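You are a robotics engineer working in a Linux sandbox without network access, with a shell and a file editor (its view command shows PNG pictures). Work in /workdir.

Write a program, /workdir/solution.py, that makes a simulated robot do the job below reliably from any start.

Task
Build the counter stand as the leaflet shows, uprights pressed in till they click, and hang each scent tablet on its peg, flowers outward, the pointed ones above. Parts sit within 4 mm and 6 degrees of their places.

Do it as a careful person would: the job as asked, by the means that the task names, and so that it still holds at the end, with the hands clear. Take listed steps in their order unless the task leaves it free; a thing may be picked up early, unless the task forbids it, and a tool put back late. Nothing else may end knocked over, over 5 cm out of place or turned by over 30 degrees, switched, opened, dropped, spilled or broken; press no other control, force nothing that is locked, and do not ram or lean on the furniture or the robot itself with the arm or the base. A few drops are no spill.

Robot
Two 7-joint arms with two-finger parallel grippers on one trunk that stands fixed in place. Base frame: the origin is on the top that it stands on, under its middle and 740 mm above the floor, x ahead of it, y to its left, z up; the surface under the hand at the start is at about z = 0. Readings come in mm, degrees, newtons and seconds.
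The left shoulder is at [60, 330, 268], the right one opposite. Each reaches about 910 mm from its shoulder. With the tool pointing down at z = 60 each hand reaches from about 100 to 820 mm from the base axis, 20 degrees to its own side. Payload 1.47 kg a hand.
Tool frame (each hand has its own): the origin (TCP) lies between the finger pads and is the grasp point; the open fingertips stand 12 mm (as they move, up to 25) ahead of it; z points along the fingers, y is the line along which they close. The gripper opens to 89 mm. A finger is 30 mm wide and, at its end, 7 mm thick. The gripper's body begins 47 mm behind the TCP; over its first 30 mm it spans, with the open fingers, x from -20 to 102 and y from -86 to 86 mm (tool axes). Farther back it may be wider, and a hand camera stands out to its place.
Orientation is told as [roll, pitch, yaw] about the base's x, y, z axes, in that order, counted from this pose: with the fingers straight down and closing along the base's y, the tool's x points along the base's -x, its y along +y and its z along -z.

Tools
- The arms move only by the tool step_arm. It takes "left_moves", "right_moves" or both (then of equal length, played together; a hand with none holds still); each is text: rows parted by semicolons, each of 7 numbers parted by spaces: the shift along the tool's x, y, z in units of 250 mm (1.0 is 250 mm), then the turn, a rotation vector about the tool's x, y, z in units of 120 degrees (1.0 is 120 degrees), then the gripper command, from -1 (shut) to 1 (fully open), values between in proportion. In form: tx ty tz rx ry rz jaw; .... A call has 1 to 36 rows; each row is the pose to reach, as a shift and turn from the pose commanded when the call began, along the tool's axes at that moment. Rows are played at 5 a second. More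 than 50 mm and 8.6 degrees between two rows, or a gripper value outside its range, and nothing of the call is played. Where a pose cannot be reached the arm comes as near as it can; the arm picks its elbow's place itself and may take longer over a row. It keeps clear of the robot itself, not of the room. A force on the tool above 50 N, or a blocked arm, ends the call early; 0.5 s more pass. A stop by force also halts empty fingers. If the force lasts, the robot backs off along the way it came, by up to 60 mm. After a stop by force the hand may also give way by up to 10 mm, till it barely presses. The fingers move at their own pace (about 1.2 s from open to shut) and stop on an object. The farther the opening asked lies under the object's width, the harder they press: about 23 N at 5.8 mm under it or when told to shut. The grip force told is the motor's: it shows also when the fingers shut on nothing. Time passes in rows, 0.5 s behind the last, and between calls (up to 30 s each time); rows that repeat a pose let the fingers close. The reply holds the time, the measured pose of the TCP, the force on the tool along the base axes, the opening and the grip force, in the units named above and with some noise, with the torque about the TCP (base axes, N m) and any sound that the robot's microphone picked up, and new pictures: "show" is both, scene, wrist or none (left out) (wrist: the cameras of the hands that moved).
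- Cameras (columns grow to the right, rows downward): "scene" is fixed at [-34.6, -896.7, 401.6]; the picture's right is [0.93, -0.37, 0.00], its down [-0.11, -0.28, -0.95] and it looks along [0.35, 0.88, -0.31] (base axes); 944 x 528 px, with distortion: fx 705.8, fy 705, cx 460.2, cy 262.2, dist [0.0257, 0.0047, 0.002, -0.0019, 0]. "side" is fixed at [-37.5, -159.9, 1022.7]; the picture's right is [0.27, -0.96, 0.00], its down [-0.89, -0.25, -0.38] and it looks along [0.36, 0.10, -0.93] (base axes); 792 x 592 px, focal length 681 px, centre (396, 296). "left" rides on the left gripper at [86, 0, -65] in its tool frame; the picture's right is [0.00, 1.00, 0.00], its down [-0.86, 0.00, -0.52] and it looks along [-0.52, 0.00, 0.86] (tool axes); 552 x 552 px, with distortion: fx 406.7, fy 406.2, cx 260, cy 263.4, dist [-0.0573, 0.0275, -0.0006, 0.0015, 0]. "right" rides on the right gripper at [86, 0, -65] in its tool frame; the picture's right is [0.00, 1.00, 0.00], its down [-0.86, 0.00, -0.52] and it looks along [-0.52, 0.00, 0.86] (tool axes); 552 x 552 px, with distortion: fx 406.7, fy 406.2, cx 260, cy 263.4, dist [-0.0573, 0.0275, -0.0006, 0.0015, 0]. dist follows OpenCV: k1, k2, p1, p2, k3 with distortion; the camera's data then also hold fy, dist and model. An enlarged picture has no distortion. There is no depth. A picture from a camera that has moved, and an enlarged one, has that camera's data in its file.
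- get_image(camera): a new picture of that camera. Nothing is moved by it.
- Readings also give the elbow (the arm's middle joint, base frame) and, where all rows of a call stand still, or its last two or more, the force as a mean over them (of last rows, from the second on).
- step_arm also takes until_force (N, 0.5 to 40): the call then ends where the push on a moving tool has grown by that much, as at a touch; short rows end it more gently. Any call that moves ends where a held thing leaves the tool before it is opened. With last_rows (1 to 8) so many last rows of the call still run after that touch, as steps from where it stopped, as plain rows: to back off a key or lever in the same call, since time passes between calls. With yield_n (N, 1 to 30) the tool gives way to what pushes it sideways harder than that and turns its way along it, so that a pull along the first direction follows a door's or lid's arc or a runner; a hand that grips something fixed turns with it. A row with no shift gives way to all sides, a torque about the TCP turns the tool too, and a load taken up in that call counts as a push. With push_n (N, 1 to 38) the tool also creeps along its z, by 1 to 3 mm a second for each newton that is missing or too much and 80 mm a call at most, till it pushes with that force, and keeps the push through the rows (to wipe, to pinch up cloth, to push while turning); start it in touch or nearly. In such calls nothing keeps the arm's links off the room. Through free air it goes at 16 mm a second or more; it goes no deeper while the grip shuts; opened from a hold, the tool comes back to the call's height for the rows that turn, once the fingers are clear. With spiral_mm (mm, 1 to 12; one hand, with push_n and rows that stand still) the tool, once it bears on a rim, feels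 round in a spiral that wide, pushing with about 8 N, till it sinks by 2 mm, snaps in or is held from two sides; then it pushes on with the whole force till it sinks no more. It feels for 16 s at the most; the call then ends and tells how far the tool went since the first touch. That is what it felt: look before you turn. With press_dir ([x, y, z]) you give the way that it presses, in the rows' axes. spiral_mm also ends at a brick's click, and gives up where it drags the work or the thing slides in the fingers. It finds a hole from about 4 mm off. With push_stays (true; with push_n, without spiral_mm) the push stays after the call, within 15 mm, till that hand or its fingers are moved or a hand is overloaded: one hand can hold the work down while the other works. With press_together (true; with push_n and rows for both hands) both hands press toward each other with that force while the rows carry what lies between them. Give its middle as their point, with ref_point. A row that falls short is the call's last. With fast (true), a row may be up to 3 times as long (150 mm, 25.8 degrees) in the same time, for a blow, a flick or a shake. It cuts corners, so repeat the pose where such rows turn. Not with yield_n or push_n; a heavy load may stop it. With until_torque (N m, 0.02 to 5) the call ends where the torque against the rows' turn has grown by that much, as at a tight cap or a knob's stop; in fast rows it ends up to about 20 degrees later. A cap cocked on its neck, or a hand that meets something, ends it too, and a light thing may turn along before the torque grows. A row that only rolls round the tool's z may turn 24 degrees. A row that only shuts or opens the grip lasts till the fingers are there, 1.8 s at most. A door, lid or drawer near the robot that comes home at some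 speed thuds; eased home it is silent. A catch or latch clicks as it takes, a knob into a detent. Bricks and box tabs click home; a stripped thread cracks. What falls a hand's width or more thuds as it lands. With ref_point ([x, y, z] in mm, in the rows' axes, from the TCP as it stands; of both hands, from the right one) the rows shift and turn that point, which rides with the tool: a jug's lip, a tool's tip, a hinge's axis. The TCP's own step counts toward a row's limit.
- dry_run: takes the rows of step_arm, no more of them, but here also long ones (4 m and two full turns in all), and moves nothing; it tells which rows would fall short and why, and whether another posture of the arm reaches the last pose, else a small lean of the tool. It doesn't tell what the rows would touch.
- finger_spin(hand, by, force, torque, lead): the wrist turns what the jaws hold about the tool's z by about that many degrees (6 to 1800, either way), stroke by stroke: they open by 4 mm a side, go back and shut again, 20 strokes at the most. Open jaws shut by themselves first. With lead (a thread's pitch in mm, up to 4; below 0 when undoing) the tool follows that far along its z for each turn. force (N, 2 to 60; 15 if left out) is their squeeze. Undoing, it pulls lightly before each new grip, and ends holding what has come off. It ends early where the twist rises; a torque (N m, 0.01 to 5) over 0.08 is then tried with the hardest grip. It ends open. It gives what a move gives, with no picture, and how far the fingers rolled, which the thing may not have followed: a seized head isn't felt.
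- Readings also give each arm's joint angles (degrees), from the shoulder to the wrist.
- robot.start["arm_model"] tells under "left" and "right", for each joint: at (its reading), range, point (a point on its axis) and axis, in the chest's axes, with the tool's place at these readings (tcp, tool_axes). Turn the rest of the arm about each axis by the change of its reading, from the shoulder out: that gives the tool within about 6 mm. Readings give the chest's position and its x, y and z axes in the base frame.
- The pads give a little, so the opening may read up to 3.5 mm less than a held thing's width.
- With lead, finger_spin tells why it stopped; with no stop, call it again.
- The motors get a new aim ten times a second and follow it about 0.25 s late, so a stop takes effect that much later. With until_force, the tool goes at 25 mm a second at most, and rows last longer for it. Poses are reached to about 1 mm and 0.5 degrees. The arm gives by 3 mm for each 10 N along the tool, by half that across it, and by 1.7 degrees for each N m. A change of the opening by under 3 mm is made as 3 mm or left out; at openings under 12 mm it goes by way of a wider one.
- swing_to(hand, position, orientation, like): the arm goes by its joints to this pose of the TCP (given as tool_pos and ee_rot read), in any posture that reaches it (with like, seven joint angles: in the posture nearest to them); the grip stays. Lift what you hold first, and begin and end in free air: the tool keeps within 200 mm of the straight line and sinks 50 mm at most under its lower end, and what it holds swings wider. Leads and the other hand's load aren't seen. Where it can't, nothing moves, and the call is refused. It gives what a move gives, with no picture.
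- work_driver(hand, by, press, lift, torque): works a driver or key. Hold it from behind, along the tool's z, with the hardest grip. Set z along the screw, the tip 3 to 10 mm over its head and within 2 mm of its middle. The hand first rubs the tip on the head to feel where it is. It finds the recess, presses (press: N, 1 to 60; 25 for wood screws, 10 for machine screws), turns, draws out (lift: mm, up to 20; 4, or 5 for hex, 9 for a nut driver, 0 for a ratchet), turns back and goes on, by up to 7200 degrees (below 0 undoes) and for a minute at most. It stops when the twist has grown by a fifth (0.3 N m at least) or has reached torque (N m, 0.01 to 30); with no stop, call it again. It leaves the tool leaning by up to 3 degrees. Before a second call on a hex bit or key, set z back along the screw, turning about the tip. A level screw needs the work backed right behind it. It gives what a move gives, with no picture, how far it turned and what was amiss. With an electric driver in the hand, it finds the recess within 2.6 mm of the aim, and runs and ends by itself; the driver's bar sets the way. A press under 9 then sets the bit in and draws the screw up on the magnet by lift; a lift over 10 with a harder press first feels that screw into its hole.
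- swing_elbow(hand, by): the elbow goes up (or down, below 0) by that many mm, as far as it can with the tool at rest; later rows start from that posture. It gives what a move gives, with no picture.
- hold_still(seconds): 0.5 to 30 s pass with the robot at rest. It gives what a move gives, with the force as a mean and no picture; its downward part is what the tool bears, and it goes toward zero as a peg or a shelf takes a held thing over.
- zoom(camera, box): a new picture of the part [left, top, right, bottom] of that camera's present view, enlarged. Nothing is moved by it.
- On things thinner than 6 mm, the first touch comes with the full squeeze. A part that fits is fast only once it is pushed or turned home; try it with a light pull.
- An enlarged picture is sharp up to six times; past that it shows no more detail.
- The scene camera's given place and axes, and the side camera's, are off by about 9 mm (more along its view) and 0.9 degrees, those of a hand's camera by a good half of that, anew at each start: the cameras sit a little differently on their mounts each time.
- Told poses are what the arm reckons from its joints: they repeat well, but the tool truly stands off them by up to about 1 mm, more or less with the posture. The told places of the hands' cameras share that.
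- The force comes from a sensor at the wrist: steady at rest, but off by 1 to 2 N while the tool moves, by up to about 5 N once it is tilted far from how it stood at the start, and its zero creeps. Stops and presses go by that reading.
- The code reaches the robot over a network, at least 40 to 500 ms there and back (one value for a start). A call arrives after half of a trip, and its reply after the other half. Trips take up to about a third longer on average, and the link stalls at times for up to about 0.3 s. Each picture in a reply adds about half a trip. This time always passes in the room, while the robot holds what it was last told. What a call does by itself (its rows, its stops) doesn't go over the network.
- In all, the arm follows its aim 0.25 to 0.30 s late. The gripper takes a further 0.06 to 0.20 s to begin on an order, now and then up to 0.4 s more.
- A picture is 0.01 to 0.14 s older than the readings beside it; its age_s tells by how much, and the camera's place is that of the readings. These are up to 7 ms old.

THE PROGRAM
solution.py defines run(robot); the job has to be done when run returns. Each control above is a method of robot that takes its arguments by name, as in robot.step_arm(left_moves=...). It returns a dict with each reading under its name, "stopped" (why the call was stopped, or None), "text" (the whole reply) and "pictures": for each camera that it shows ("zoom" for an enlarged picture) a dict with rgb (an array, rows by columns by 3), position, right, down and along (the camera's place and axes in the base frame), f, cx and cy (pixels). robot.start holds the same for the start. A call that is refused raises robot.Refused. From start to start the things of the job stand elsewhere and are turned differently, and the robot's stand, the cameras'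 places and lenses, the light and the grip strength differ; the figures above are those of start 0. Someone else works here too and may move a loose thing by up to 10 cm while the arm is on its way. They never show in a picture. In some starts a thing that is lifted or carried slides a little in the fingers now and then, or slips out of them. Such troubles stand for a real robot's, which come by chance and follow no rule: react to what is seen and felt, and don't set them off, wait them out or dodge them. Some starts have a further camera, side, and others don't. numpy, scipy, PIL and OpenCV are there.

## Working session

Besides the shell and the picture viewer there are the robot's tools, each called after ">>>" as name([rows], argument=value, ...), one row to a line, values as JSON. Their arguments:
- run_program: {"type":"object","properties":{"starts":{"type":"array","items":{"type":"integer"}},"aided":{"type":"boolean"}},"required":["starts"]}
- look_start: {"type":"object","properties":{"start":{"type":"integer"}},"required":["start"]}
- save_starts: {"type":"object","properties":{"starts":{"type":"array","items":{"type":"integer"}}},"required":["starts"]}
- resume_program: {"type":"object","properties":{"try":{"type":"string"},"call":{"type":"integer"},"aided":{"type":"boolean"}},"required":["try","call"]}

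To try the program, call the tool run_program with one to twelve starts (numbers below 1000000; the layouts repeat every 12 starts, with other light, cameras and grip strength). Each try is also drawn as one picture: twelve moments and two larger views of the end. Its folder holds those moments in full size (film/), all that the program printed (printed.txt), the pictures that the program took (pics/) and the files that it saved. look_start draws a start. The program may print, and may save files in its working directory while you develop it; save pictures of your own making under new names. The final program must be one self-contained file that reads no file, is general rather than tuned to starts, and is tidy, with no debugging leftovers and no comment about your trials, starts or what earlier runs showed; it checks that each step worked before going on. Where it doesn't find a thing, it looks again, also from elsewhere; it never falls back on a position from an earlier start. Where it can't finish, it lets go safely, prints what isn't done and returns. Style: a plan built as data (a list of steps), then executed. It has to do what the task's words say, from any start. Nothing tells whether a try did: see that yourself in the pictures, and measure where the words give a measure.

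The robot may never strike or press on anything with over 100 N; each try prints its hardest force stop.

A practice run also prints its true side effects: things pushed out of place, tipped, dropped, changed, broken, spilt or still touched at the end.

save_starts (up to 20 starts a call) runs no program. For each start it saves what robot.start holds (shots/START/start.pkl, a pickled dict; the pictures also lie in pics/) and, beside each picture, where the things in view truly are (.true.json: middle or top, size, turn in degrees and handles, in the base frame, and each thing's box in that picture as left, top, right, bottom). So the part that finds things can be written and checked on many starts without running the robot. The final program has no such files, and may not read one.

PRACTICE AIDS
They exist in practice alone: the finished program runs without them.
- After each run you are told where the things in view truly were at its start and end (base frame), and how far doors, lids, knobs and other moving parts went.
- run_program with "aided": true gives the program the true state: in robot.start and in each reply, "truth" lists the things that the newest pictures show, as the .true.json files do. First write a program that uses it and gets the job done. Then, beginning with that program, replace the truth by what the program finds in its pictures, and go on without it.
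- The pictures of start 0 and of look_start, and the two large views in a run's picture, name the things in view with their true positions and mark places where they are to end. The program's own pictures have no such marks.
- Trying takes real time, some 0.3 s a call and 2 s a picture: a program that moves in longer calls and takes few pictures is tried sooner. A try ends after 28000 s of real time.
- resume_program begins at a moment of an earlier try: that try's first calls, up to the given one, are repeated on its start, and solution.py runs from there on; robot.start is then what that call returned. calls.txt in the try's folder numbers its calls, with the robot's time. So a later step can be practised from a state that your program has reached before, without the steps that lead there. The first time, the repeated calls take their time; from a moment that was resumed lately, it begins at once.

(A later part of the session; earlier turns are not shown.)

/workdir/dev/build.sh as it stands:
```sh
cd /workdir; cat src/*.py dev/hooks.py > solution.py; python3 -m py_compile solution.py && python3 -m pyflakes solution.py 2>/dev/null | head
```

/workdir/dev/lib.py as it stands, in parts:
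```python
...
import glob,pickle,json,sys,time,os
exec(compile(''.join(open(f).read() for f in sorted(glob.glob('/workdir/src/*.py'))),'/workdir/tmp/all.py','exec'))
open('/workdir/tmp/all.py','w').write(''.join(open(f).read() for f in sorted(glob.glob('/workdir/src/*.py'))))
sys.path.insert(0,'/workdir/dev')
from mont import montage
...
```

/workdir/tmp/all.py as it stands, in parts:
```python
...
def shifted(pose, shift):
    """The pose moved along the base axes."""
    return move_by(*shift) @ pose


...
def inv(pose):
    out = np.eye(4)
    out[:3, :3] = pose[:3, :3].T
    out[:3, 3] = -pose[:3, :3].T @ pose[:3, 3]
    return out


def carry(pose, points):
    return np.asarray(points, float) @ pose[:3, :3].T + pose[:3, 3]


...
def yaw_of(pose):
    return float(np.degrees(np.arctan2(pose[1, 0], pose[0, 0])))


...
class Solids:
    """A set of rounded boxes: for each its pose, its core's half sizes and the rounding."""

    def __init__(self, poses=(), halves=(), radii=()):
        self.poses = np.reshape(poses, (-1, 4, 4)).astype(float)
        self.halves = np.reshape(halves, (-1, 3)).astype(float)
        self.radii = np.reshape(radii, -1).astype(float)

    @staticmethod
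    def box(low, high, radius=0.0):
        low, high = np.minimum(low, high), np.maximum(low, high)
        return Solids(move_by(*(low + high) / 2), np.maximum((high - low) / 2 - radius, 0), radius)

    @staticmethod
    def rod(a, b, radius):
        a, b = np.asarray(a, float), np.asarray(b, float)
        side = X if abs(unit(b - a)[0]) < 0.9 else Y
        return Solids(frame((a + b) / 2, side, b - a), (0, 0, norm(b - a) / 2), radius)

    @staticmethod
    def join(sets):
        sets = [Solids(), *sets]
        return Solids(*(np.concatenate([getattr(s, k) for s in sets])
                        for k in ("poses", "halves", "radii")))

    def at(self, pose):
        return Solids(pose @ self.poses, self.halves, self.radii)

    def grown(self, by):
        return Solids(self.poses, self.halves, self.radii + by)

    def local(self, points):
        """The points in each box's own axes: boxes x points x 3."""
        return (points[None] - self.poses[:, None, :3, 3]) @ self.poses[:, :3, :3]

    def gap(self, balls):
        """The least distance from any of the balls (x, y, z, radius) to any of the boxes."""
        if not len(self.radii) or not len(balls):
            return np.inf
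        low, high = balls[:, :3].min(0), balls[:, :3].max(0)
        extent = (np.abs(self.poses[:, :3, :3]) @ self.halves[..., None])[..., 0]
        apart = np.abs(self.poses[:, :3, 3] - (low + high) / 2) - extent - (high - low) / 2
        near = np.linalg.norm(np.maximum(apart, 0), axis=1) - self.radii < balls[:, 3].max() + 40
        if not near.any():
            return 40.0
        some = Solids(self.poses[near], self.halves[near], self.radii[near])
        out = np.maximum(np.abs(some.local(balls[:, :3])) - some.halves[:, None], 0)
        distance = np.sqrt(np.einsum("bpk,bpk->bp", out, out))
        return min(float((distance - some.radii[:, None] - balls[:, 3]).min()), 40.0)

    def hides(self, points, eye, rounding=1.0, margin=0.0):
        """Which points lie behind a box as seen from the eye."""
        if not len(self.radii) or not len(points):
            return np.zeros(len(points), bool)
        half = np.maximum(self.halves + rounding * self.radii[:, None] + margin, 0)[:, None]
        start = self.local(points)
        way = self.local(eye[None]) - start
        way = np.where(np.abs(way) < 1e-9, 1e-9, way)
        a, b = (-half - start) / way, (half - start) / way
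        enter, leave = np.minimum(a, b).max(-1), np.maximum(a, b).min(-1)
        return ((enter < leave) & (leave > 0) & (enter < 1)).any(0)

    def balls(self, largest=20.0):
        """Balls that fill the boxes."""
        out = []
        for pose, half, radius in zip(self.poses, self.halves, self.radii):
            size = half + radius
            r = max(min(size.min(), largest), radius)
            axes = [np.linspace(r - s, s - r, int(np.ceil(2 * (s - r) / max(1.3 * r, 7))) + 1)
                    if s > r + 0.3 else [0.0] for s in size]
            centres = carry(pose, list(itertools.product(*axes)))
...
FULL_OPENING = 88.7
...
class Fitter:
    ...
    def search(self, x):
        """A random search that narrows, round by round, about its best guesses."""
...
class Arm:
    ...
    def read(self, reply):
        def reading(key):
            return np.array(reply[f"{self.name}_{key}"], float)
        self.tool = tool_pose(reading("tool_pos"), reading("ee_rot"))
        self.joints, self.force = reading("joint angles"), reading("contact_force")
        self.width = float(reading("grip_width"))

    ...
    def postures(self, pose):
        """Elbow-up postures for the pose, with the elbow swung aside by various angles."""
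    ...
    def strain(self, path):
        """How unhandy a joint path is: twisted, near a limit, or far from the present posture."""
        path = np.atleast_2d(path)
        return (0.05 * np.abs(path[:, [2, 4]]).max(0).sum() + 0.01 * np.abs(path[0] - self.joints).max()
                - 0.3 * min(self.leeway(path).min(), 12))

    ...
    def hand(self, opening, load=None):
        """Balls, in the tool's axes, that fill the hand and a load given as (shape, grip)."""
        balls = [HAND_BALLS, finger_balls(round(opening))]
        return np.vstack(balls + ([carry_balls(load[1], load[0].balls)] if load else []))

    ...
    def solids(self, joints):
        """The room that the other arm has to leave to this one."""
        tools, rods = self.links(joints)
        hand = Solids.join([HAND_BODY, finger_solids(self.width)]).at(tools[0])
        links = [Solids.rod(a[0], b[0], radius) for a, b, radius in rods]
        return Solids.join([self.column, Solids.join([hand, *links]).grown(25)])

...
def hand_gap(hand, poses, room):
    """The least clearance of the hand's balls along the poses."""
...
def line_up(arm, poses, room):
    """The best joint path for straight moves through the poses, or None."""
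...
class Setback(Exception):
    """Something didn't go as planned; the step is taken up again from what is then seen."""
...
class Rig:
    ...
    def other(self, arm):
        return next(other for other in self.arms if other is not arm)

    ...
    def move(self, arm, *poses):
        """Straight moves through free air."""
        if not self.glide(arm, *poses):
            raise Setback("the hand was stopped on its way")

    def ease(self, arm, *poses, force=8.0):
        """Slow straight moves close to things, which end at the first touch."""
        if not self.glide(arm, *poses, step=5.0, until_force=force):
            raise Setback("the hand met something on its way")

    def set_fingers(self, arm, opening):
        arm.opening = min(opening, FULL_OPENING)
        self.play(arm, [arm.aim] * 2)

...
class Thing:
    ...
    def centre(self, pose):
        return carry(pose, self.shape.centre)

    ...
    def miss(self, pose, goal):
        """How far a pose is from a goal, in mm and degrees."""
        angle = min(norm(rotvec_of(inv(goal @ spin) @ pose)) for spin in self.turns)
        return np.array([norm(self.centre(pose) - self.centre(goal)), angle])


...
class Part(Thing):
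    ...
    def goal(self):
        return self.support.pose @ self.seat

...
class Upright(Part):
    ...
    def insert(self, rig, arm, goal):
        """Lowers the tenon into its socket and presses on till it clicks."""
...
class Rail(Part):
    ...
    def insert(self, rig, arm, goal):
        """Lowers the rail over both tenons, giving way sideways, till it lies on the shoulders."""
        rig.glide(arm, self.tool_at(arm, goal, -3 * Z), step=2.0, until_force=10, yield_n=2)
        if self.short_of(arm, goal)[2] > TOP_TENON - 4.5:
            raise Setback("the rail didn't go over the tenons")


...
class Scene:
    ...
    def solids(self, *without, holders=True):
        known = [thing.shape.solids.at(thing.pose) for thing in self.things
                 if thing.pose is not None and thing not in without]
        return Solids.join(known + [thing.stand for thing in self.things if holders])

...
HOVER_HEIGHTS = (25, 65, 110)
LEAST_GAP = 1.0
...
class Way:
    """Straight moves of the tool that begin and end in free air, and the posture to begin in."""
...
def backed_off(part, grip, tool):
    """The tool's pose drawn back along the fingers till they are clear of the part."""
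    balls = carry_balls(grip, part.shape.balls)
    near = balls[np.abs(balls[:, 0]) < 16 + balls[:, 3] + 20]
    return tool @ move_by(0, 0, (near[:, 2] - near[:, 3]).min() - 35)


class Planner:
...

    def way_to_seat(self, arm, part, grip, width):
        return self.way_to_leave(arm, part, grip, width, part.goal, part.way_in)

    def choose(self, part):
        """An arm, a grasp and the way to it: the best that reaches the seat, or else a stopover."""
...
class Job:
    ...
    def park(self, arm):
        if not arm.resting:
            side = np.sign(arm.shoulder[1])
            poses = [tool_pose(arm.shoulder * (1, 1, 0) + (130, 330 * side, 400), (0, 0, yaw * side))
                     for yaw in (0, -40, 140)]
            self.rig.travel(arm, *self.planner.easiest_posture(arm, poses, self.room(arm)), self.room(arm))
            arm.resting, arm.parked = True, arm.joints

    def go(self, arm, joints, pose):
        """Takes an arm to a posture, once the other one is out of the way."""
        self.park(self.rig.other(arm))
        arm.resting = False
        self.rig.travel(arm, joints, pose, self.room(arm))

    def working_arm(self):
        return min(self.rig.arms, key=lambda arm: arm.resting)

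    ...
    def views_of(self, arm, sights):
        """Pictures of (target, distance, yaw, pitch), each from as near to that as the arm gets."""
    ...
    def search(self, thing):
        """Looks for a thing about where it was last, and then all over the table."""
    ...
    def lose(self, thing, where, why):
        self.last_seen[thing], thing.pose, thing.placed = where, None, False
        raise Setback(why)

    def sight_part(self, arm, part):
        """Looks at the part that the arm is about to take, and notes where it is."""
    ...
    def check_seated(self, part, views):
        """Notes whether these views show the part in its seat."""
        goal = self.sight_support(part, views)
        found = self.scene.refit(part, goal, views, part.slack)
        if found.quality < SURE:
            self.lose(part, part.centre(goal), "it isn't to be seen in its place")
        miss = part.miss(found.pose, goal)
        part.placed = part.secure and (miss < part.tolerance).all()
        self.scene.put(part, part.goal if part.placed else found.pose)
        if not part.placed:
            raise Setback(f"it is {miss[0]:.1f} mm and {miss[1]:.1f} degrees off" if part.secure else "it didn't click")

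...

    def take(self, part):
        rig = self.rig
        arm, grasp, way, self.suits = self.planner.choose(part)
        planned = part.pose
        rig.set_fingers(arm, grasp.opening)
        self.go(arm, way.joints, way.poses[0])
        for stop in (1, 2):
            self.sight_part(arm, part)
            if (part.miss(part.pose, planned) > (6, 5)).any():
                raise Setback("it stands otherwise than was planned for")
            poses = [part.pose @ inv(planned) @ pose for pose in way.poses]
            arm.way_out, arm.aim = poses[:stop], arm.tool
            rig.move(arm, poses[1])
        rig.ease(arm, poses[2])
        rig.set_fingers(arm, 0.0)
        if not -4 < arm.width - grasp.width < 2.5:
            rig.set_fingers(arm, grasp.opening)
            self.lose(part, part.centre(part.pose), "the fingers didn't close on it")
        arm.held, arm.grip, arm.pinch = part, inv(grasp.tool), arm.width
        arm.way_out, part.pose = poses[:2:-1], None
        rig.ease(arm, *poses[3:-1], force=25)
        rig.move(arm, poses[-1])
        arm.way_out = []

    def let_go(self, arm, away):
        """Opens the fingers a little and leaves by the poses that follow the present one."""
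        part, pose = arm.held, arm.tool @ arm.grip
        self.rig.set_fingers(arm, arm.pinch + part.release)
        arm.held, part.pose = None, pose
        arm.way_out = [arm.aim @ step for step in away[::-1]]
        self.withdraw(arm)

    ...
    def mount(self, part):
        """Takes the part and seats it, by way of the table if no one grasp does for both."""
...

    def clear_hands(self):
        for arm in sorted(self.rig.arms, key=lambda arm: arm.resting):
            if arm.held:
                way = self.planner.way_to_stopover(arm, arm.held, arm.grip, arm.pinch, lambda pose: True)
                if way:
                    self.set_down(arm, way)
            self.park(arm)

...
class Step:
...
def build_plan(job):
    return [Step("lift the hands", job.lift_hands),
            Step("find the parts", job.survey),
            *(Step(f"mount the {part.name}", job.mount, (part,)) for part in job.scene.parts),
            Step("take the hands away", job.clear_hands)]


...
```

```bash
cd /workdir; cat > dev/ed.py <<'EOF'
def sub(path, old, new, count=1):
    s=open(path).read(); assert old in s, (path, old[:70]); open(path,'w').write(s.replace(old,new,count))
def cut(path, a, b, new):
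    s=open(path).read(); i=s.index(a); j=s.index(b,i) if b else len(s); open(path,'w').write(s[:i]+new+s[j:])
G,SH,V,SE,A,PA,SC,P,J=['/workdir/src/'+n+'.py' for n in '01_geometry 02_shapes 03_vision 04_search 05_arm 06_parts 07_scene 08_planning 09_job'.split()]
EOF
python3 - <<'EOF'
import sys; sys.path.insert(0,'/workdir/dev')
from ed import *
cut(P,'    @staticmethod\n    def best_way','    def way_to_seat','''    @staticmethod
    def best_way(arm, options, room, hands):
        """Of (clearance, poses, part's pose), the best that the arm can follow, from as far as it can.

        The way begins and ends some way up, or else back along the fingers; hands are the
        balls that fill the hand as it comes and as it goes.
        """
        def promise(option):
            return min(map(arm.strain, arm.postures(option[1][0])), default=np.inf) - min(option[0], 8)
        for gap, poses, part_pose in sorted(options, key=promise)[:10]:
            for outward in (Z, -poses[0][:3, 2]):
                way = None
                for height in HOVER_HEIGHTS:
                    whole = [shifted(poses[0], height * outward), *poses, shifted(poses[-1], height * outward)]
                    if min(hand_gap(hands[0], whole[:2], room), hand_gap(hands[1], whole[-2:], room)) < 2:
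                        break
                    path = line_up(arm, whole, room)
                    if path is None or way and arm.strain(path) > way.cost + min(gap, 8) + 2:
                        break
                    way = Way(arm.strain(path) - min(gap, 8), path[0], whole, part_pose)
                if way:
                    return way
        return None

    def way_to_take(self, arm, part, pose, grasp):
        """The way to a grasp of the part at this pose, and out again with it."""
        room, grip, options = self.room(arm, part), inv(grasp.tool), []
        with_part = Solids.join([room, part.shape.solids.at(pose)])
        hands = arm.hand(grasp.opening), arm.hand(grasp.width, (part.shape, grip))
        seated = part.miss(pose, part.goal)[0] < 22
        out = [part.goal[:3, :3] @ offset for offset in part.way_in[::-1]] if seated else [35 * Z]
        for turned in (pose @ spin for spin in part.turns):
            tool = turned @ grasp.tool
            near = backed_off(part, grip, tool)
            gap = hand_gap(hands[0], [near, tool], with_part)
            if gap > LEAST_GAP:
                options.append((gap, [near, tool, *(shifted(tool, shift) for shift in out)], turned))
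        return self.best_way(arm, options, room, hands)

    def way_to_leave(self, arm, part, grip, width, goal, way_in):
        """The way to bring a held part to a goal by these offsets, and to go from it."""
        room, options = self.room(arm, part), []
        with_part = Solids.join([room, part.shape.solids.at(goal)])
        hands = arm.hand(width, (part.shape, grip)), arm.hand(width + part.release)
        for turned in (goal @ spin for spin in part.turns):
            poses = [shifted(turned @ inv(grip), goal[:3, :3] @ offset) for offset in way_in]
            away = backed_off(part, grip, poses[-1])
            gap = hand_gap(hands[1], [away, poses[-1]], with_part)
            if gap > 0:
                gap = min(gap + 1, hand_gap(arm.hand(width), poses, room), hand_gap(hands[0], poses[:2], room) + 5)
            if gap > LEAST_GAP:
                options.append((gap, [*poses, away], turned))
        return self.best_way(arm, options, room, hands)

''')
cut(J,'    def take(self','    def let_go','''    def take(self, part):
        rig = self.rig
        arm, grasp, way, self.suits = self.planner.choose(part)
        planned = part.pose

        def way_as_seen():
            self.sight_part(arm, part)
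            if (part.miss(part.pose, planned) > (6, 5)).any():
                raise Setback("it stands otherwise than was planned for")
            arm.aim = arm.tool
            return [part.pose @ inv(planned) @ pose for pose in way.poses[1:]]
        rig.set_fingers(arm, grasp.opening)
        self.go(arm, way.joints, way.poses[0])
        near = way_as_seen()[0]
        arm.way_out = [way.poses[0]]
        rig.move(arm, near)
        near, tool, *out, up = way_as_seen()
        arm.way_out.append(near)
        rig.ease(arm, near, tool)
        rig.set_fingers(arm, 0.0)
        if not -4 < arm.width - grasp.width < 2.5:
            rig.set_fingers(arm, grasp.opening)
            self.lose(part, part.centre(part.pose), "the fingers didn't close on it")
        arm.held, arm.grip, arm.pinch, part.pose = part, inv(grasp.tool), arm.width, None
        arm.way_out = [up, out[-1]]
        rig.ease(arm, *out, force=25)
        rig.move(arm, up)
        arm.way_out = []

''')
sub(J,'''        self.park(self.rig.other(arm))
        views = []
''','''        self.park(self.rig.other(arm))
        if not arm.held and arm.opening < FULL_OPENING:
            self.rig.set_fingers(arm, FULL_OPENING)
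        views = []
''')
sub(J,'''    def clear_hands(self):''','''    def inspect(self):
        """Looks at the stand from the front, and mounts anew what has come off it since."""
        base, loose = self.scene.base, [part for part in self.scene.parts if isinstance(part, (Tablet, Sign))]
        for part in loose:
            if not part.placed:
                self.mount(part)
        if base.pose is None:
            self.search(base)
        views = self.views_of(self.working_arm(), [
            (carry(base.pose, (x, 0, 150)), 340, yaw_of(base.pose) + 90 + x / 3, -20) for x in (-50, 50)])
        for part in loose:
            self.check_seated(part, views)

    def clear_hands(self):''')
sub(J,'''            Step("take the hands away"''','''            Step("look the stand over", job.inspect),
            Step("take the hands away"''')
sub(J,'''        if not part.placed:
            raise Setback(f"it is''','''        if not part.placed:
            raise Setback(f"the {part.name} is''')
sub(J,'''"it isn't to be seen in its place")''','''f"the {part.name} isn't to be seen in its place")''')
EOF
python3 dev/t16.py 1 6 5; sh dev/build.sh
```

```text
009_start12: l0; l0 h65; l0; l0; l1; l1; l19 STOP; l10 STOP; l3; l19 STOP; r12 STOP q-38; r4; r12 STOP; l5 h25; r0; 
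009_start18: l0; r0; r0; r0; r1; r0; r10 STOP; r15 STOP q48; r3; r11 STOP; r13 STOP; r4; r12 STOP; r10 STOP; r0; 
009_start17: l0; l0; l0; l0; l0; l1; l3 h25 q41; l10 STOP h25; l1; l8 STOP h65; l10 STOP h25 q41; l0 h65; l4 h25 q51; l2; l0; 
```

>>> run_program(starts=[96,97,98,99,100,101,102,103,104,105,106,107], aided=true)

```text
start 96: the program ran to its end; ended at 879 s after 309 calls; force stops 0; side effects: none; picture: runs/011_start96/film.png
truly, at the start (base frame, mm): marble stand base middle [354.0, -73.0, 12.0], turned -87.0 degrees; plain peg rail middle [145.0, -10.0, 11.0], turned -81.0 degrees; arched scent tablet middle [266.0, -389.0, 37.0], turned -99.0 degrees; arched scent tablet middle [171.0, -306.0, 37.0], turned -99.0 degrees; arched scent tablet middle [329.0, -330.0, 37.0], turned -99.0 degrees; arched scent tablet middle [212.0, -381.0, 37.0], turned -99.0 degrees; slotted peg rail middle [527.0, 98.0, 11.0], turned -78.0 degrees; pointed scent tablet middle [160.0, -373.0, 37.0], turned -99.0 degrees; pointed scent tablet middle [318.0, -398.0, 37.0], turned -99.0 degrees; pointed scent tablet middle [223.0, -314.0, 37.0], turned -99.0 degrees; pointed scent tablet middle [276.0, -322.0, 37.0], turned -99.0 degrees; header sign middle [214.0, 229.0, 31.0], turned -112.0 degrees; short upright middle [341.0, 262.0, 65.0], turned -93.0 degrees; short upright middle [338.0, 206.0, 65.0], turned -93.0 degrees; tall upright middle [391.0, 259.0, 107.0], turned -93.0 degrees; tall upright middle [388.0, 203.0, 107.0], turned -93.0 degrees
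truly, at the end (base frame, mm): marble stand base middle [354.0, -73.0, 12.0], turned -87.0 degrees; plain peg rail middle [329.0, -74.0, 113.0], turned -87.0 degrees; arched scent tablet middle [320.0, 18.0, 90.0], turned -88.0 degrees; arched scent tablet middle [171.0, -306.0, 37.0], turned -99.0 degrees; arched scent tablet middle [329.0, -330.0, 37.0], turned -99.0 degrees; arched scent tablet middle [212.0, -381.0, 37.0], turned -99.0 degrees; slotted peg rail middle [383.0, -72.0, 197.0], turned -87.0 degrees; pointed scent tablet middle [160.0, -373.0, 37.0], turned -99.0 degrees; pointed scent tablet middle [318.0, -398.0, 37.0], turned -99.0 degrees; pointed scent tablet middle [223.0, -314.0, 37.0], turned -99.0 degrees; pointed scent tablet middle [276.0, -322.0, 37.0], turned -99.0 degrees; header sign middle [214.0, 229.0, 31.0], turned -112.0 degrees; short upright middle [336.0, 64.0, 65.0], turned -91.0 degrees; short upright middle [349.0, -211.0, 65.0], turned -82.0 degrees; tall upright middle [403.0, -209.0, 107.0], turned -79.0 degrees; tall upright middle [390.0, 67.0, 107.0], turned -149.0 degrees
[152] mount the plain rail: the hand was stopped on its way
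[153] the plain rail has slipped from the fingers
[195] mount the slotted rail: the base isn't where it was
[259] mount the yellow arched tablet: a swing was refused: it found no way there; nothing moved
[264] mount the yellow arched tablet: a swing was refused: it found no way there; nothing moved
[269] mount the yellow arched tablet: a swing was refused: it found no way there; nothing moved
[274] mount the yellow arched tablet: a swing was refused: it found no way there; nothing moved
[279] mount the yellow arched tablet: a swing was refused: it found no way there; nothing moved
[284] mount the yellow arched tablet: a swing was refused: it found no way there; nothing moved
[289] mount the yellow arched tablet: a swing was refused: it found no way there; nothing moved
[294] mount the yellow arched tablet: a swing was refused: it found no way there; nothing moved
[299] mount the yellow arched tablet: a swing was refused: it found no way there; nothing moved
[306] take the hands away: a swing was refused: it found no way there; nothing moved
[308]    swing off [-2.9 -0.4  6.1 98.2 -3.7 83.3 56.2] [ 15.5  -0.2 -15.5   0.2  -0.   -0.1   0.2]
[309] Not done: mount the yellow arched tablet; mount the blue arched tablet; mount the green arched tablet; mount the purple pointed tablet; mount the green pointed tablet; mount the pink pointed tablet; mount the yellow pointed tablet
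[309] robot time 878.6 cpu 148

start 97: the program ran to its end; ended at 922 s after 355 calls; force stops 0; side effects: none; picture: runs/011_start97/film.png
truly, at the start (base frame, mm): marble stand base middle [271.0, 79.0, 12.0], turned -113.0 degrees; plain peg rail middle [93.0, 68.0, 11.0], turned -85.0 degrees; arched scent tablet middle [397.0, -239.0, 37.0], turned -75.0 degrees; arched scent tablet middle [276.0, -202.0, 37.0], turned -75.0 degrees; arched scent tablet middle [430.0, -160.0, 37.0], turned -75.0 degrees; arched scent tablet middle [345.0, -254.0, 37.0], turned -75.0 degrees; slotted peg rail middle [462.0, 143.0, 11.0], turned -89.0 degrees; pointed scent tablet middle [293.0, -267.0, 37.0], turned -75.0 degrees; pointed scent tablet middle [448.0, -226.0, 37.0], turned -75.0 degrees; pointed scent tablet middle [327.0, -188.0, 37.0], turned -75.0 degrees; pointed scent tablet middle [379.0, -174.0, 37.0], turned -75.0 degrees; header sign middle [194.0, 337.0, 31.0], turned -58.0 degrees; short upright middle [326.0, 393.0, 65.0], turned -104.0 degrees; short upright middle [313.0, 339.0, 65.0], turned -104.0 degrees; tall upright middle [375.0, 381.0, 107.0], turned -104.0 degrees; tall upright middle [361.0, 327.0, 107.0], turned -104.0 degrees
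truly, at the end (base frame, mm): marble stand base middle [271.0, 79.0, 12.0], turned -113.0 degrees; plain peg rail middle [93.0, 68.0, 11.0], turned -85.0 degrees; arched scent tablet middle [397.0, -239.0, 37.0], turned -75.0 degrees; arched scent tablet middle [276.0, -202.0, 37.0], turned -75.0 degrees; arched scent tablet middle [430.0, -160.0, 37.0], turned -75.0 degrees; arched scent tablet middle [345.0, -254.0, 37.0], turned -75.0 degrees; slotted peg rail middle [462.0, 143.0, 11.0], turned -89.0 degrees; pointed scent tablet middle [293.0, -267.0, 37.0], turned -75.0 degrees; pointed scent tablet middle [448.0, -226.0, 37.0], turned -75.0 degrees; pointed scent tablet middle [327.0, -188.0, 37.0], turned -75.0 degrees; pointed scent tablet middle [379.0, -174.0, 37.0], turned -75.0 degrees; header sign middle [194.0, 337.0, 31.0], turned -58.0 degrees; short upright middle [326.0, 393.0, 65.0], turned -104.0 degrees; short upright middle [313.0, 339.0, 65.0], turned -104.0 degrees; tall upright middle [375.0, 381.0, 107.0], turned -104.0 degrees; tall upright middle [361.0, 327.0, 107.0], turned -104.0 degrees
[41] find the parts: a swing was refused: it found no way there; nothing moved
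[80] find the parts: a swing was refused: it found no way there; nothing moved
[119] find the parts: a swing was refused: it found no way there; nothing moved
[158] find the parts: a swing was refused: it found no way there; nothing moved
[197] find the parts: a swing was refused: it found no way there; nothing moved
[236] find the parts: a swing was refused: it found no way there; nothing moved
[275] find the parts: a swing was refused: it found no way there; nothing moved
[314] find the parts: a swing was refused: it found no way there; nothing moved
[353] find the parts: a swing was refused: it found no way there; nothing moved
[355] Not done: find the parts; mount the left tall upright; mount the right tall upright; mount the left short upright; mount the right short upright; mount the plain rail; mount the slotted rail; mount the pink arched tablet; mount th
[355] robot time 922.2 cpu 135

start 98: the simulator could not run this start; take another

start 99: the simulator could not run this start; take another

start 100: the program ran to its end; ended at 626 s after 288 calls; force stops 0; side effects: none; picture: runs/011_start100/film.png
truly, at the start (base frame, mm): marble stand base middle [387.0, -31.0, 12.0], turned -100.0 degrees; plain peg rail middle [255.0, -26.0, 11.0], turned -90.0 degrees; arched scent tablet middle [358.0, -334.0, 37.0], turned -93.0 degrees; arched scent tablet middle [255.0, -261.0, 37.0], turned -93.0 degrees; arched scent tablet middle [415.0, -269.0, 37.0], turned -93.0 degrees; arched scent tablet middle [304.0, -332.0, 37.0], turned -93.0 degrees; slotted peg rail middle [617.0, 161.0, 11.0], turned 72.0 degrees; pointed scent tablet middle [252.0, -329.0, 37.0], turned -93.0 degrees; pointed scent tablet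 middle [411.0, -337.0, 37.0], turned -93.0 degrees; pointed scent tablet middle [308.0, -264.0, 37.0], turned -93.0 degrees; pointed scent tablet middle [362.0, -266.0, 37.0], turned -93.0 degrees; header sign middle [212.0, 267.0, 31.0], turned -113.0 degrees; short upright middle [419.0, 299.0, 65.0], turned -70.0 degrees; short upright middle [439.0, 247.0, 65.0], turned -70.0 degrees; tall upright middle [466.0, 317.0, 107.0], turned -70.0 degrees; tall upright middle [486.0, 264.0, 107.0], turned -70.0 degrees
truly, at the end (base frame, mm): marble stand base middle [387.0, -31.0, 12.0], turned -100.0 degrees; plain peg rail middle [362.0, -27.0, 113.0], turned -100.0 degrees; arched scent tablet middle [373.0, 65.0, 90.0], turned -100.0 degrees; arched scent tablet middle [255.0, -261.0, 37.0], turned -93.0 degrees; arched scent tablet middle [415.0, -269.0, 37.0], turned -93.0 degrees; arched scent tablet middle [304.0, -332.0, 37.0], turned -93.0 degrees; slotted peg rail middle [415.0, -37.0, 197.0], turned -100.0 degrees; pointed scent tablet middle [252.0, -329.0, 37.0], turned -93.0 degrees; pointed scent tablet middle [411.0, -337.0, 37.0], turned -93.0 degrees; pointed scent tablet middle [308.0, -264.0, 37.0], turned -93.0 degrees; pointed scent tablet middle [362.0, -266.0, 37.0], turned -93.0 degrees; header sign middle [212.0, 267.0, 31.0], turned -113.0 degrees; short upright middle [350.0, -165.0, 65.0], turned -73.0 degrees; short upright middle [399.0, 107.0, 65.0], turned -85.0 degrees; tall upright middle [403.0, -174.0, 107.0], turned -152.0 degrees; tall upright middle [453.0, 97.0, 107.0], turned -69.0 degrees
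[211] mount the yellow arched tablet: a swing was refused: it found no way there; nothing moved
[217] mount the yellow arched tablet: a swing was refused: it found no way there; nothing moved
[222] mount the yellow arched tablet: a swing was refused: it found no way there; nothing moved
[227] mount the yellow arched tablet: a swing was refused: it found no way there; nothing moved
[232] mount the yellow arched tablet: a swing was refused: it found no way there; nothing moved
[237] mount the yellow arched tablet: a swing was refused: it found no way there; nothing moved
[242] mount the yellow arched tablet: a swing was refused: it found no way there; nothing moved
[247] mount the yellow arched tablet: a swing was refused: it found no way there; nothing moved
[252] mount the yellow arched tablet: a swing was refused: it found no way there; nothing moved
[256] take the hands away: a swing was refused: it found no way there; nothing moved
[260] take the hands away: a swing was refused: it found no way there; nothing moved
[264] take the hands away: a swing was refused: it found no way there; nothing moved
[268] take the hands away: a swing was refused: it found no way there; nothing moved
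[272] take the hands away: a swing was refused: it found no way there; nothing moved
[276] take the hands away: a swing was refused: it found no way there; nothing moved
[280] take the hands away: a swing was refused: it found no way there; nothing moved
[284] take the hands away: a swing was refused: it found no way there; nothing moved
[288] take the hands away: a swing was refused: it found no way there; nothing moved
[288] Not done: mount the yellow arched tablet; mount the blue arched tablet; mount the green arched tablet; mount the purple pointed tablet; mount the green pointed tablet; mount the pink pointed tablet; mount the yellow pointed tablet
[288] robot time 605.8 cpu 150

start 101: the program did not end by itself; ended at 98 s after 44 calls; force stops 0; side effects: none; picture: runs/011_start101/film.png
truly, at the start (base frame, mm): marble stand base middle [367.0, -5.0, 12.0], turned -84.0 degrees; plain peg rail middle [193.0, 68.0, 11.0], turned 77.0 degrees; arched scent tablet middle [286.0, -342.0, 37.0], turned -85.0 degrees; arched scent tablet middle [174.0, -283.0, 37.0], turned -85.0 degrees; arched scent tablet middle [334.0, -270.0, 37.0], turned -85.0 degrees; arched scent tablet middle [232.0, -347.0, 37.0], turned -85.0 degrees; slotted peg rail middle [482.0, -20.0, 11.0], turned -90.0 degrees; pointed scent tablet middle [180.0, -351.0, 37.0], turned -85.0 degrees; pointed scent tablet middle [339.0, -338.0, 37.0], turned -85.0 degrees; pointed scent tablet middle [227.0, -279.0, 37.0], turned -85.0 degrees; pointed scent tablet middle [281.0, -274.0, 37.0], turned -85.0 degrees; header sign middle [290.0, 265.0, 31.0], turned -86.0 degrees; short upright middle [374.0, 276.0, 65.0], turned -82.0 degrees; short upright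 middle [382.0, 220.0, 65.0], turned -82.0 degrees; tall upright middle [424.0, 282.0, 107.0], turned -82.0 degrees; tall upright middle [431.0, 227.0, 107.0], turned -82.0 degrees
truly, at the end (base frame, mm): marble stand base middle [367.0, -5.0, 12.0], turned -84.0 degrees; plain peg rail middle [193.0, 68.0, 11.0], turned 77.0 degrees; arched scent tablet middle [286.0, -342.0, 37.0], turned -85.0 degrees; arched scent tablet middle [174.0, -283.0, 37.0], turned -85.0 degrees; arched scent tablet middle [334.0, -270.0, 37.0], turned -85.0 degrees; arched scent tablet middle [232.0, -347.0, 37.0], turned -85.0 degrees; slotted peg rail middle [482.0, -20.0, 11.0], turned -90.0 degrees; pointed scent tablet middle [180.0, -351.0, 37.0], turned -85.0 degrees; pointed scent tablet middle [339.0, -338.0, 37.0], turned -85.0 degrees; pointed scent tablet middle [227.0, -279.0, 37.0], turned -85.0 degrees; pointed scent tablet middle [281.0, -274.0, 37.0], turned -85.0 degrees; header sign middle [290.0, 265.0, 31.0], turned -86.0 degrees; short upright middle [374.0, 276.0, 65.0], turned -82.0 degrees; short upright middle [382.0, 220.0, 65.0], turned -82.0 degrees; tall upright middle [424.0, 282.0, 107.0], turned -82.0 degrees; tall upright middle [431.0, 227.0, 107.0], turned -82.0 degrees

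start 102: the program ran to its end; ended at 391 s after 194 calls; force stops 0; side effects: none; picture: runs/011_start102/film.png
truly, at the start (base frame, mm): marble stand base middle [324.0, -136.0, 12.0], turned -83.0 degrees; plain peg rail middle [155.0, 3.0, 11.0], turned 74.0 degrees; arched scent tablet middle [281.0, -450.0, 37.0], turned -97.0 degrees; arched scent tablet middle [182.0, -370.0, 37.0], turned -97.0 degrees; arched scent tablet middle [341.0, -388.0, 37.0], turned -97.0 degrees; arched scent tablet middle [227.0, -443.0, 37.0], turned -97.0 degrees; slotted peg rail middle [477.0, -115.0, 11.0], turned -92.0 degrees; pointed scent tablet middle [175.0, -437.0, 37.0], turned -97.0 degrees; pointed scent tablet middle [334.0, -456.0, 37.0], turned -97.0 degrees; pointed scent tablet middle [235.0, -376.0, 37.0], turned -97.0 degrees; pointed scent tablet middle [289.0, -382.0, 37.0], turned -97.0 degrees; header sign middle [285.0, 128.0, 31.0], turned -79.0 degrees; short upright middle [411.0, 171.0, 65.0], turned -81.0 degrees; short upright middle [420.0, 116.0, 65.0], turned -81.0 degrees; tall upright middle [460.0, 179.0, 107.0], turned -81.0 degrees; tall upright middle [469.0, 124.0, 107.0], turned -81.0 degrees
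truly, at the end (base frame, mm): marble stand base middle [324.0, -136.0, 12.0], turned -83.0 degrees; plain peg rail middle [155.0, 3.0, 11.0], turned 74.0 degrees; arched scent tablet middle [281.0, -450.0, 37.0], turned -97.0 degrees; arched scent tablet middle [182.0, -370.0, 37.0], turned -97.0 degrees; arched scent tablet middle [341.0, -388.0, 37.0], turned -97.0 degrees; arched scent tablet middle [227.0, -443.0, 37.0], turned -97.0 degrees; slotted peg rail middle [477.0, -115.0, 11.0], turned -92.0 degrees; pointed scent tablet middle [175.0, -437.0, 37.0], turned -97.0 degrees; pointed scent tablet middle [334.0, -456.0, 37.0], turned -97.0 degrees; pointed scent tablet middle [235.0, -376.0, 37.0], turned -97.0 degrees; pointed scent tablet middle [289.0, -382.0, 37.0], turned -97.0 degrees; header sign middle [285.0, 128.0, 31.0], turned -79.0 degrees; short upright middle [411.0, 171.0, 65.0], turned -81.0 degrees; short upright middle [420.0, 116.0, 65.0], turned -81.0 degrees; tall upright middle [460.0, 179.0, 107.0], turned -81.0 degrees; tall upright middle [469.0, 124.0, 107.0], turned -81.0 degrees
[23] find the parts: a swing was refused: it found no way there; nothing moved
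[44] find the parts: a swing was refused: it found no way there; nothing moved
[65] find the parts: a swing was refused: it found no way there; nothing moved
[86] find the parts: a swing was refused: it found no way there; nothing moved
[107] find the parts: a swing was refused: it found no way there; nothing moved
[128] find the parts: a swing was refused: it found no way there; nothing moved
[134]    swing off [  49.4    0.3   -0.1   84.5    0.    95.3 -121.3] [-15.3   0.   15.6  -0.1  -0.2   0.2   0.4]
[149] find the parts: a swing was refused: it found no way there; nothing moved
[170] find the parts: a swing was refused: it found no way there; nothing moved
[191] find the parts: a swing was refused: it found no way there; nothing moved
[194] Not done: find the parts; mount the left tall upright; mount the right tall upright; mount the left short upright; mount the right short upright; mount the plain rail; mount the slotted rail; mount the pink arched tablet; mount th
[194] robot time 390.9 cpu 59

start 103: the simulator could not run this start; take another

start 104: the program ran to its end; ended at 1012 s after 380 calls; force stops 0; side effects: none; picture: runs/011_start104/film.png
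truly, at the start (base frame, mm): marble stand base middle [360.0, 74.0, 12.0], turned -94.0 degrees; plain peg rail middle [167.0, 55.0, 11.0], turned 112.0 degrees; arched scent tablet middle [348.0, -266.0, 37.0], turned -107.0 degrees; arched scent tablet middle [265.0, -170.0, 37.0], turned -107.0 degrees; arched scent tablet middle [419.0, -216.0, 37.0], turned -107.0 degrees; arched scent tablet middle [297.0, -250.0, 37.0], turned -107.0 degrees; slotted peg rail middle [489.0, 63.0, 11.0], turned -88.0 degrees; pointed scent tablet middle [246.0, -235.0, 37.0], turned -107.0 degrees; pointed scent tablet middle [399.0, -281.0, 37.0], turned -107.0 degrees; pointed scent tablet middle [316.0, -185.0, 37.0], turned -107.0 degrees; pointed scent tablet middle [368.0, -201.0, 37.0], turned -107.0 degrees; header sign middle [364.0, 360.0, 31.0], turned -82.0 degrees; short upright middle [504.0, 341.0, 65.0], turned -68.0 degrees; short upright middle [525.0, 289.0, 65.0], turned -68.0 degrees; tall upright middle [550.0, 360.0, 107.0], turned -68.0 degrees; tall upright middle [571.0, 308.0, 107.0], turned -68.0 degrees
truly, at the end (base frame, mm): marble stand base middle [359.0, 74.0, 12.0], turned -94.0 degrees; plain peg rail middle [333.0, 76.0, 113.0], turned -94.0 degrees; arched scent tablet middle [335.0, 169.0, 89.0], turned -93.0 degrees; arched scent tablet middle [330.0, 107.0, 89.0], turned -94.0 degrees; arched scent tablet middle [326.0, 45.0, 89.0], turned -93.0 degrees; arched scent tablet middle [322.0, -17.0, 89.0], turned -94.0 degrees; slotted peg rail middle [387.0, 72.0, 197.0], turned -94.0 degrees; pointed scent tablet middle [246.0, -234.0, 37.0], turned -107.0 degrees; pointed scent tablet middle [399.0, -280.0, 37.0], turned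 -107.0 degrees; pointed scent tablet middle [316.0, -185.0, 37.0], turned -107.0 degrees; pointed scent tablet middle [368.0, -200.0, 37.0], turned -107.0 degrees; header sign middle [364.0, 360.0, 31.0], turned -82.0 degrees; short upright middle [336.0, -63.0, 65.0], turned -107.0 degrees; short upright middle [357.0, 213.0, 65.0], turned -80.0 degrees; tall upright middle [390.0, -67.0, 107.0], turned -126.0 degrees; tall upright middle [411.0, 209.0, 107.0], turned -126.0 degrees
[56] find the parts: not found: right tall upright
[181]    swing off [ 54.8   1.6   0.  112.6  -0.1  65.8  27.4] [-28.    0.2  28.3   0.1  -1.   -0.2   0.7]
[266] mount the yellow arched tablet: the plain rail isn't where it was
[335] mount the purple pointed tablet: a swing was refused: it found no way there; nothing moved
[341] mount the purple pointed tablet: a swing was refused: it found no way there; nothing moved
[346] mount the purple pointed tablet: a swing was refused: it found no way there; nothing moved
[351] mount the purple pointed tablet: a swing was refused: it found no way there; nothing moved
[356] mount the purple pointed tablet: a swing was refused: it found no way there; nothing moved
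[361] mount the purple pointed tablet: a swing was refused: it found no way there; nothing moved
[366] mount the purple pointed tablet: a swing was refused: it found no way there; nothing moved
[371] mount the purple pointed tablet: a swing was refused: it found no way there; nothing moved
[376] mount the purple pointed tablet: a swing was refused: it found no way there; nothing moved
[380] Not done: mount the purple pointed tablet; mount the green pointed tablet; mount the pink pointed tablet; mount the yellow pointed tablet; mount the header sign; look the stand over
[380] robot time 1012.3 cpu 228

start 105: the program ran to its end; ended at 784 s after 256 calls; force stops 0; side effects: stand post00 is still touched; picture: runs/011_start105/film.png
truly, at the start (base frame, mm): marble stand base middle [383.0, -17.0, 12.0], turned -93.0 degrees; plain peg rail middle [150.0, -20.0, 11.0], turned 117.0 degrees; arched scent tablet middle [399.0, -313.0, 37.0], turned -97.0 degrees; arched scent tablet middle [301.0, -232.0, 37.0], turned -97.0 degrees; arched scent tablet middle [460.0, -252.0, 37.0], turned -97.0 degrees; arched scent tablet middle [345.0, -306.0, 37.0], turned -97.0 degrees; slotted peg rail middle [608.0, 169.0, 11.0], turned 79.0 degrees; pointed scent tablet middle [293.0, -299.0, 37.0], turned -97.0 degrees; pointed scent tablet middle [451.0, -320.0, 37.0], turned -97.0 degrees; pointed scent tablet middle [354.0, -239.0, 37.0], turned -97.0 degrees; pointed scent tablet middle [408.0, -246.0, 37.0], turned -97.0 degrees; header sign middle [290.0, 236.0, 31.0], turned -104.0 degrees; short upright middle [382.0, 290.0, 65.0], turned -96.0 degrees; short upright middle [377.0, 234.0, 65.0], turned -96.0 degrees; tall upright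 middle [432.0, 285.0, 107.0], turned -96.0 degrees; tall upright middle [426.0, 229.0, 107.0], turned -96.0 degrees
truly, at the end (base frame, mm): marble stand base middle [383.0, -17.0, 12.0], turned -93.0 degrees; plain peg rail middle [150.0, -20.0, 11.0], turned 117.0 degrees; arched scent tablet middle [399.0, -313.0, 37.0], turned -97.0 degrees; arched scent tablet middle [301.0, -232.0, 37.0], turned -97.0 degrees; arched scent tablet middle [460.0, -252.0, 37.0], turned -97.0 degrees; arched scent tablet middle [345.0, -306.0, 37.0], turned -97.0 degrees; slotted peg rail middle [608.0, 169.0, 11.0], turned 79.0 degrees; pointed scent tablet middle [293.0, -299.0, 37.0], turned -97.0 degrees; pointed scent tablet middle [451.0, -320.0, 37.0], turned -97.0 degrees; pointed scent tablet middle [354.0, -239.0, 37.0], turned -97.0 degrees; pointed scent tablet middle [408.0, -246.0, 37.0], turned -97.0 degrees; header sign middle [290.0, 236.0, 31.0], turned -104.0 degrees; short upright middle [192.0, 660.0, 386.0], turned 79.0 degrees; short upright middle [377.0, 122.0, 65.0], turned 153.0 degrees; tall upright middle [431.0, 119.0, 107.0], turned -128.0 degrees; tall upright middle [419.0, -156.0, 107.0], turned -159.0 degrees
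[113] mount the left short upright: the base isn't where it was
[148] mount the right short upright: the base isn't where it was
[161] mount the right short upright: the base isn't where it was
[174] mount the right short upright: the base isn't where it was
[187] mount the right short upright: the base isn't where it was
[200] mount the right short upright: the base isn't where it was
[213] mount the right short upright: the base isn't where it was
[226] mount the right short upright: the base isn't where it was
[239] mount the right short upright: the base isn't where it was
[252] mount the right short upright: the base isn't where it was
[256] Not done: mount the right short upright; mount the plain rail; mount the slotted rail; mount the pink arched tablet; mount the yellow arched tablet; mount the blue arched tablet; mount the green arched tablet; mount the purple poi
[256] robot time 784.1 cpu 173

start 106: the program ran to its end; ended at 749 s after 269 calls; force stops 0; side effects: none; picture: runs/011_start106/film.png
truly, at the start (base frame, mm): marble stand base middle [369.0, 73.0, 12.0], turned -90.0 degrees; plain peg rail middle [173.0, 107.0, 11.0], turned 58.0 degrees; arched scent tablet middle [269.0, -219.0, 37.0], turned -78.0 degrees; arched scent tablet middle [149.0, -176.0, 37.0], turned -78.0 degrees; arched scent tablet middle [306.0, -141.0, 37.0], turned -78.0 degrees; arched scent tablet middle [216.0, -231.0, 37.0], turned -78.0 degrees; slotted peg rail middle [475.0, 85.0, 11.0], turned -87.0 degrees; pointed scent tablet middle [164.0, -242.0, 37.0], turned -78.0 degrees; pointed scent tablet middle [320.0, -208.0, 37.0], turned -78.0 degrees; pointed scent tablet middle [201.0, -164.0, 37.0], turned -78.0 degrees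; pointed scent tablet middle [254.0, -153.0, 37.0], turned -78.0 degrees; header sign middle [327.0, 349.0, 31.0], turned -77.0 degrees; short upright middle [506.0, 344.0, 65.0], turned -70.0 degrees; short upright middle [525.0, 291.0, 65.0], turned -70.0 degrees; tall upright middle [553.0, 361.0, 107.0], turned -70.0 degrees; tall upright middle [572.0, 309.0, 107.0], turned -70.0 degrees
truly, at the end (base frame, mm): marble stand base middle [369.0, 73.0, 12.0], turned -90.0 degrees; plain peg rail middle [344.0, 73.0, 113.0], turned -90.0 degrees; arched scent tablet middle [269.0, -219.0, 37.0], turned -78.0 degrees; arched scent tablet middle [149.0, -176.0, 37.0], turned -78.0 degrees; arched scent tablet middle [306.0, -141.0, 37.0], turned -78.0 degrees; arched scent tablet middle [216.0, -231.0, 37.0], turned -78.0 degrees; slotted peg rail middle [398.0, 74.0, 197.0], turned -90.0 degrees; pointed scent tablet middle [164.0, -242.0, 37.0], turned -78.0 degrees; pointed scent tablet middle [320.0, -208.0, 37.0], turned -78.0 degrees; pointed scent tablet middle [201.0, -164.0, 37.0], turned -78.0 degrees; pointed scent tablet middle [254.0, -153.0, 37.0], turned -78.0 degrees; header sign middle [327.0, 349.0, 31.0], turned -77.0 degrees; short upright middle [357.0, 211.0, 65.0], turned 171.0 degrees; short upright middle [357.0, -65.0, 65.0], turned -101.0 degrees; tall upright middle [411.0, -65.0, 107.0], turned -101.0 degrees; tall upright middle [411.0, 211.0, 107.0], turned -81.0 degrees
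[174] mount the slotted rail: the base isn't where it was
[187] mount the slotted rail: the base isn't where it was
[200] mount the slotted rail: the base isn't where it was
[226] mount the pink arched tablet: a swing was refused: it found no way there; nothing moved
[231] mount the pink arched tablet: a swing was refused: it found no way there; nothing moved
[236] mount the pink arched tablet: a swing was refused: it found no way there; nothing moved
[241] mount the pink arched tablet: a swing was refused: it found no way there; nothing moved
[246] mount the pink arched tablet: a swing was refused: it found no way there; nothing moved
[251] mount the pink arched tablet: a swing was refused: it found no way there; nothing moved
[256] mount the pink arched tablet: a swing was refused: it found no way there; nothing moved
[261] mount the pink arched tablet: a swing was refused: it found no way there; nothing moved
[266] mount the pink arched tablet: a swing was refused: it found no way there; nothing moved
[268]    swing off [ -2.2  -1.8   3.5 102.   -6.3  79.9  14.5] [ 16.6   0.  -16.2  -0.2  -0.4   0.4   0.4]
[269] Not done: mount the pink arched tablet; mount the yellow arched tablet; mount the blue arched tablet; mount the green arched tablet; mount the purple pointed tablet; mount the green pointed tablet; mount the pink pointed tablet; m
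[269] robot time 748.9 cpu 155

start 107: the program ran to its end; ended at 718 s after 209 calls; force stops 0; side effects: none; picture: runs/011_start107/film.png
truly, at the start (base frame, mm): marble stand base middle [363.0, 89.0, 12.0], turned -89.0 degrees; plain peg rail middle [189.0, 117.0, 11.0], turned 113.0 degrees; arched scent tablet middle [255.0, -202.0, 37.0], turned -94.0 degrees; arched scent tablet middle [153.0, -127.0, 37.0], turned -94.0 degrees; arched scent tablet middle [312.0, -137.0, 37.0], turned -94.0 degrees; arched scent tablet middle [201.0, -198.0, 37.0], turned -94.0 degrees; slotted peg rail middle [470.0, 78.0, 11.0], turned -92.0 degrees; pointed scent tablet middle [148.0, -195.0, 37.0], turned -94.0 degrees; pointed scent tablet middle [308.0, -205.0, 37.0], turned -94.0 degrees; pointed scent tablet middle [206.0, -130.0, 37.0], turned -94.0 degrees; pointed scent tablet middle [260.0, -134.0, 37.0], turned -94.0 degrees; header sign middle [221.0, 354.0, 31.0], turned -117.0 degrees; short upright middle [495.0, 363.0, 65.0], turned -112.0 degrees; short upright middle [474.0, 311.0, 65.0], turned -112.0 degrees; tall upright middle [541.0, 345.0, 107.0], turned -112.0 degrees; tall upright middle [520.0, 293.0, 107.0], turned -112.0 degrees
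truly, at the end (base frame, mm): marble stand base middle [363.0, 89.0, 12.0], turned -89.0 degrees; plain peg rail middle [338.0, 88.0, 113.0], turned -89.0 degrees; arched scent tablet middle [332.0, 181.0, 90.0], turned -89.0 degrees; arched scent tablet middle [153.0, -127.0, 37.0], turned -94.0 degrees; arched scent tablet middle [312.0, -137.0, 37.0], turned -94.0 degrees; arched scent tablet middle [201.0, -198.0, 37.0], turned -94.0 degrees; slotted peg rail middle [392.0, 89.0, 197.0], turned -89.0 degrees; pointed scent tablet middle [148.0, -195.0, 37.0], turned -94.0 degrees; pointed scent tablet middle [308.0, -205.0, 37.0], turned -94.0 degrees; pointed scent tablet middle [206.0, -130.0, 37.0], turned -94.0 degrees; pointed scent tablet middle [260.0, -134.0, 37.0], turned -94.0 degrees; header sign middle [221.0, 354.0, 31.0], turned -117.0 degrees; short upright middle [349.0, 227.0, 65.0], turned 145.0 degrees; short upright middle [353.0, -49.0, 65.0], turned -154.0 degrees; tall upright middle [403.0, 227.0, 107.0], turned -165.0 degrees; tall upright middle [407.0, -49.0, 107.0], turned -129.0 degrees
[199] mount the yellow arched tablet: no clear way was found for the arm
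[200] mount the yellow arched tablet: no clear way was found for the arm
[201] mount the yellow arched tablet: no clear way was found for the arm
[202] mount the yellow arched tablet: no clear way was found for the arm
[203] mount the yellow arched tablet: no clear way was found for the arm
[204] mount the yellow arched tablet: no clear way was found for the arm
[205] mount the yellow arched tablet: no clear way was found for the arm
[206] mount the yellow arched tablet: no clear way was found for the arm
[207] mount the yellow arched tablet: no clear way was found for the arm
[209] Not done: mount the yellow arched tablet; mount the blue arched tablet; mount the green arched tablet; mount the purple pointed tablet; mount the green pointed tablet; mount the pink pointed tablet; mount the yellow pointed tablet
[209] robot time 718.3 cpu 167
```

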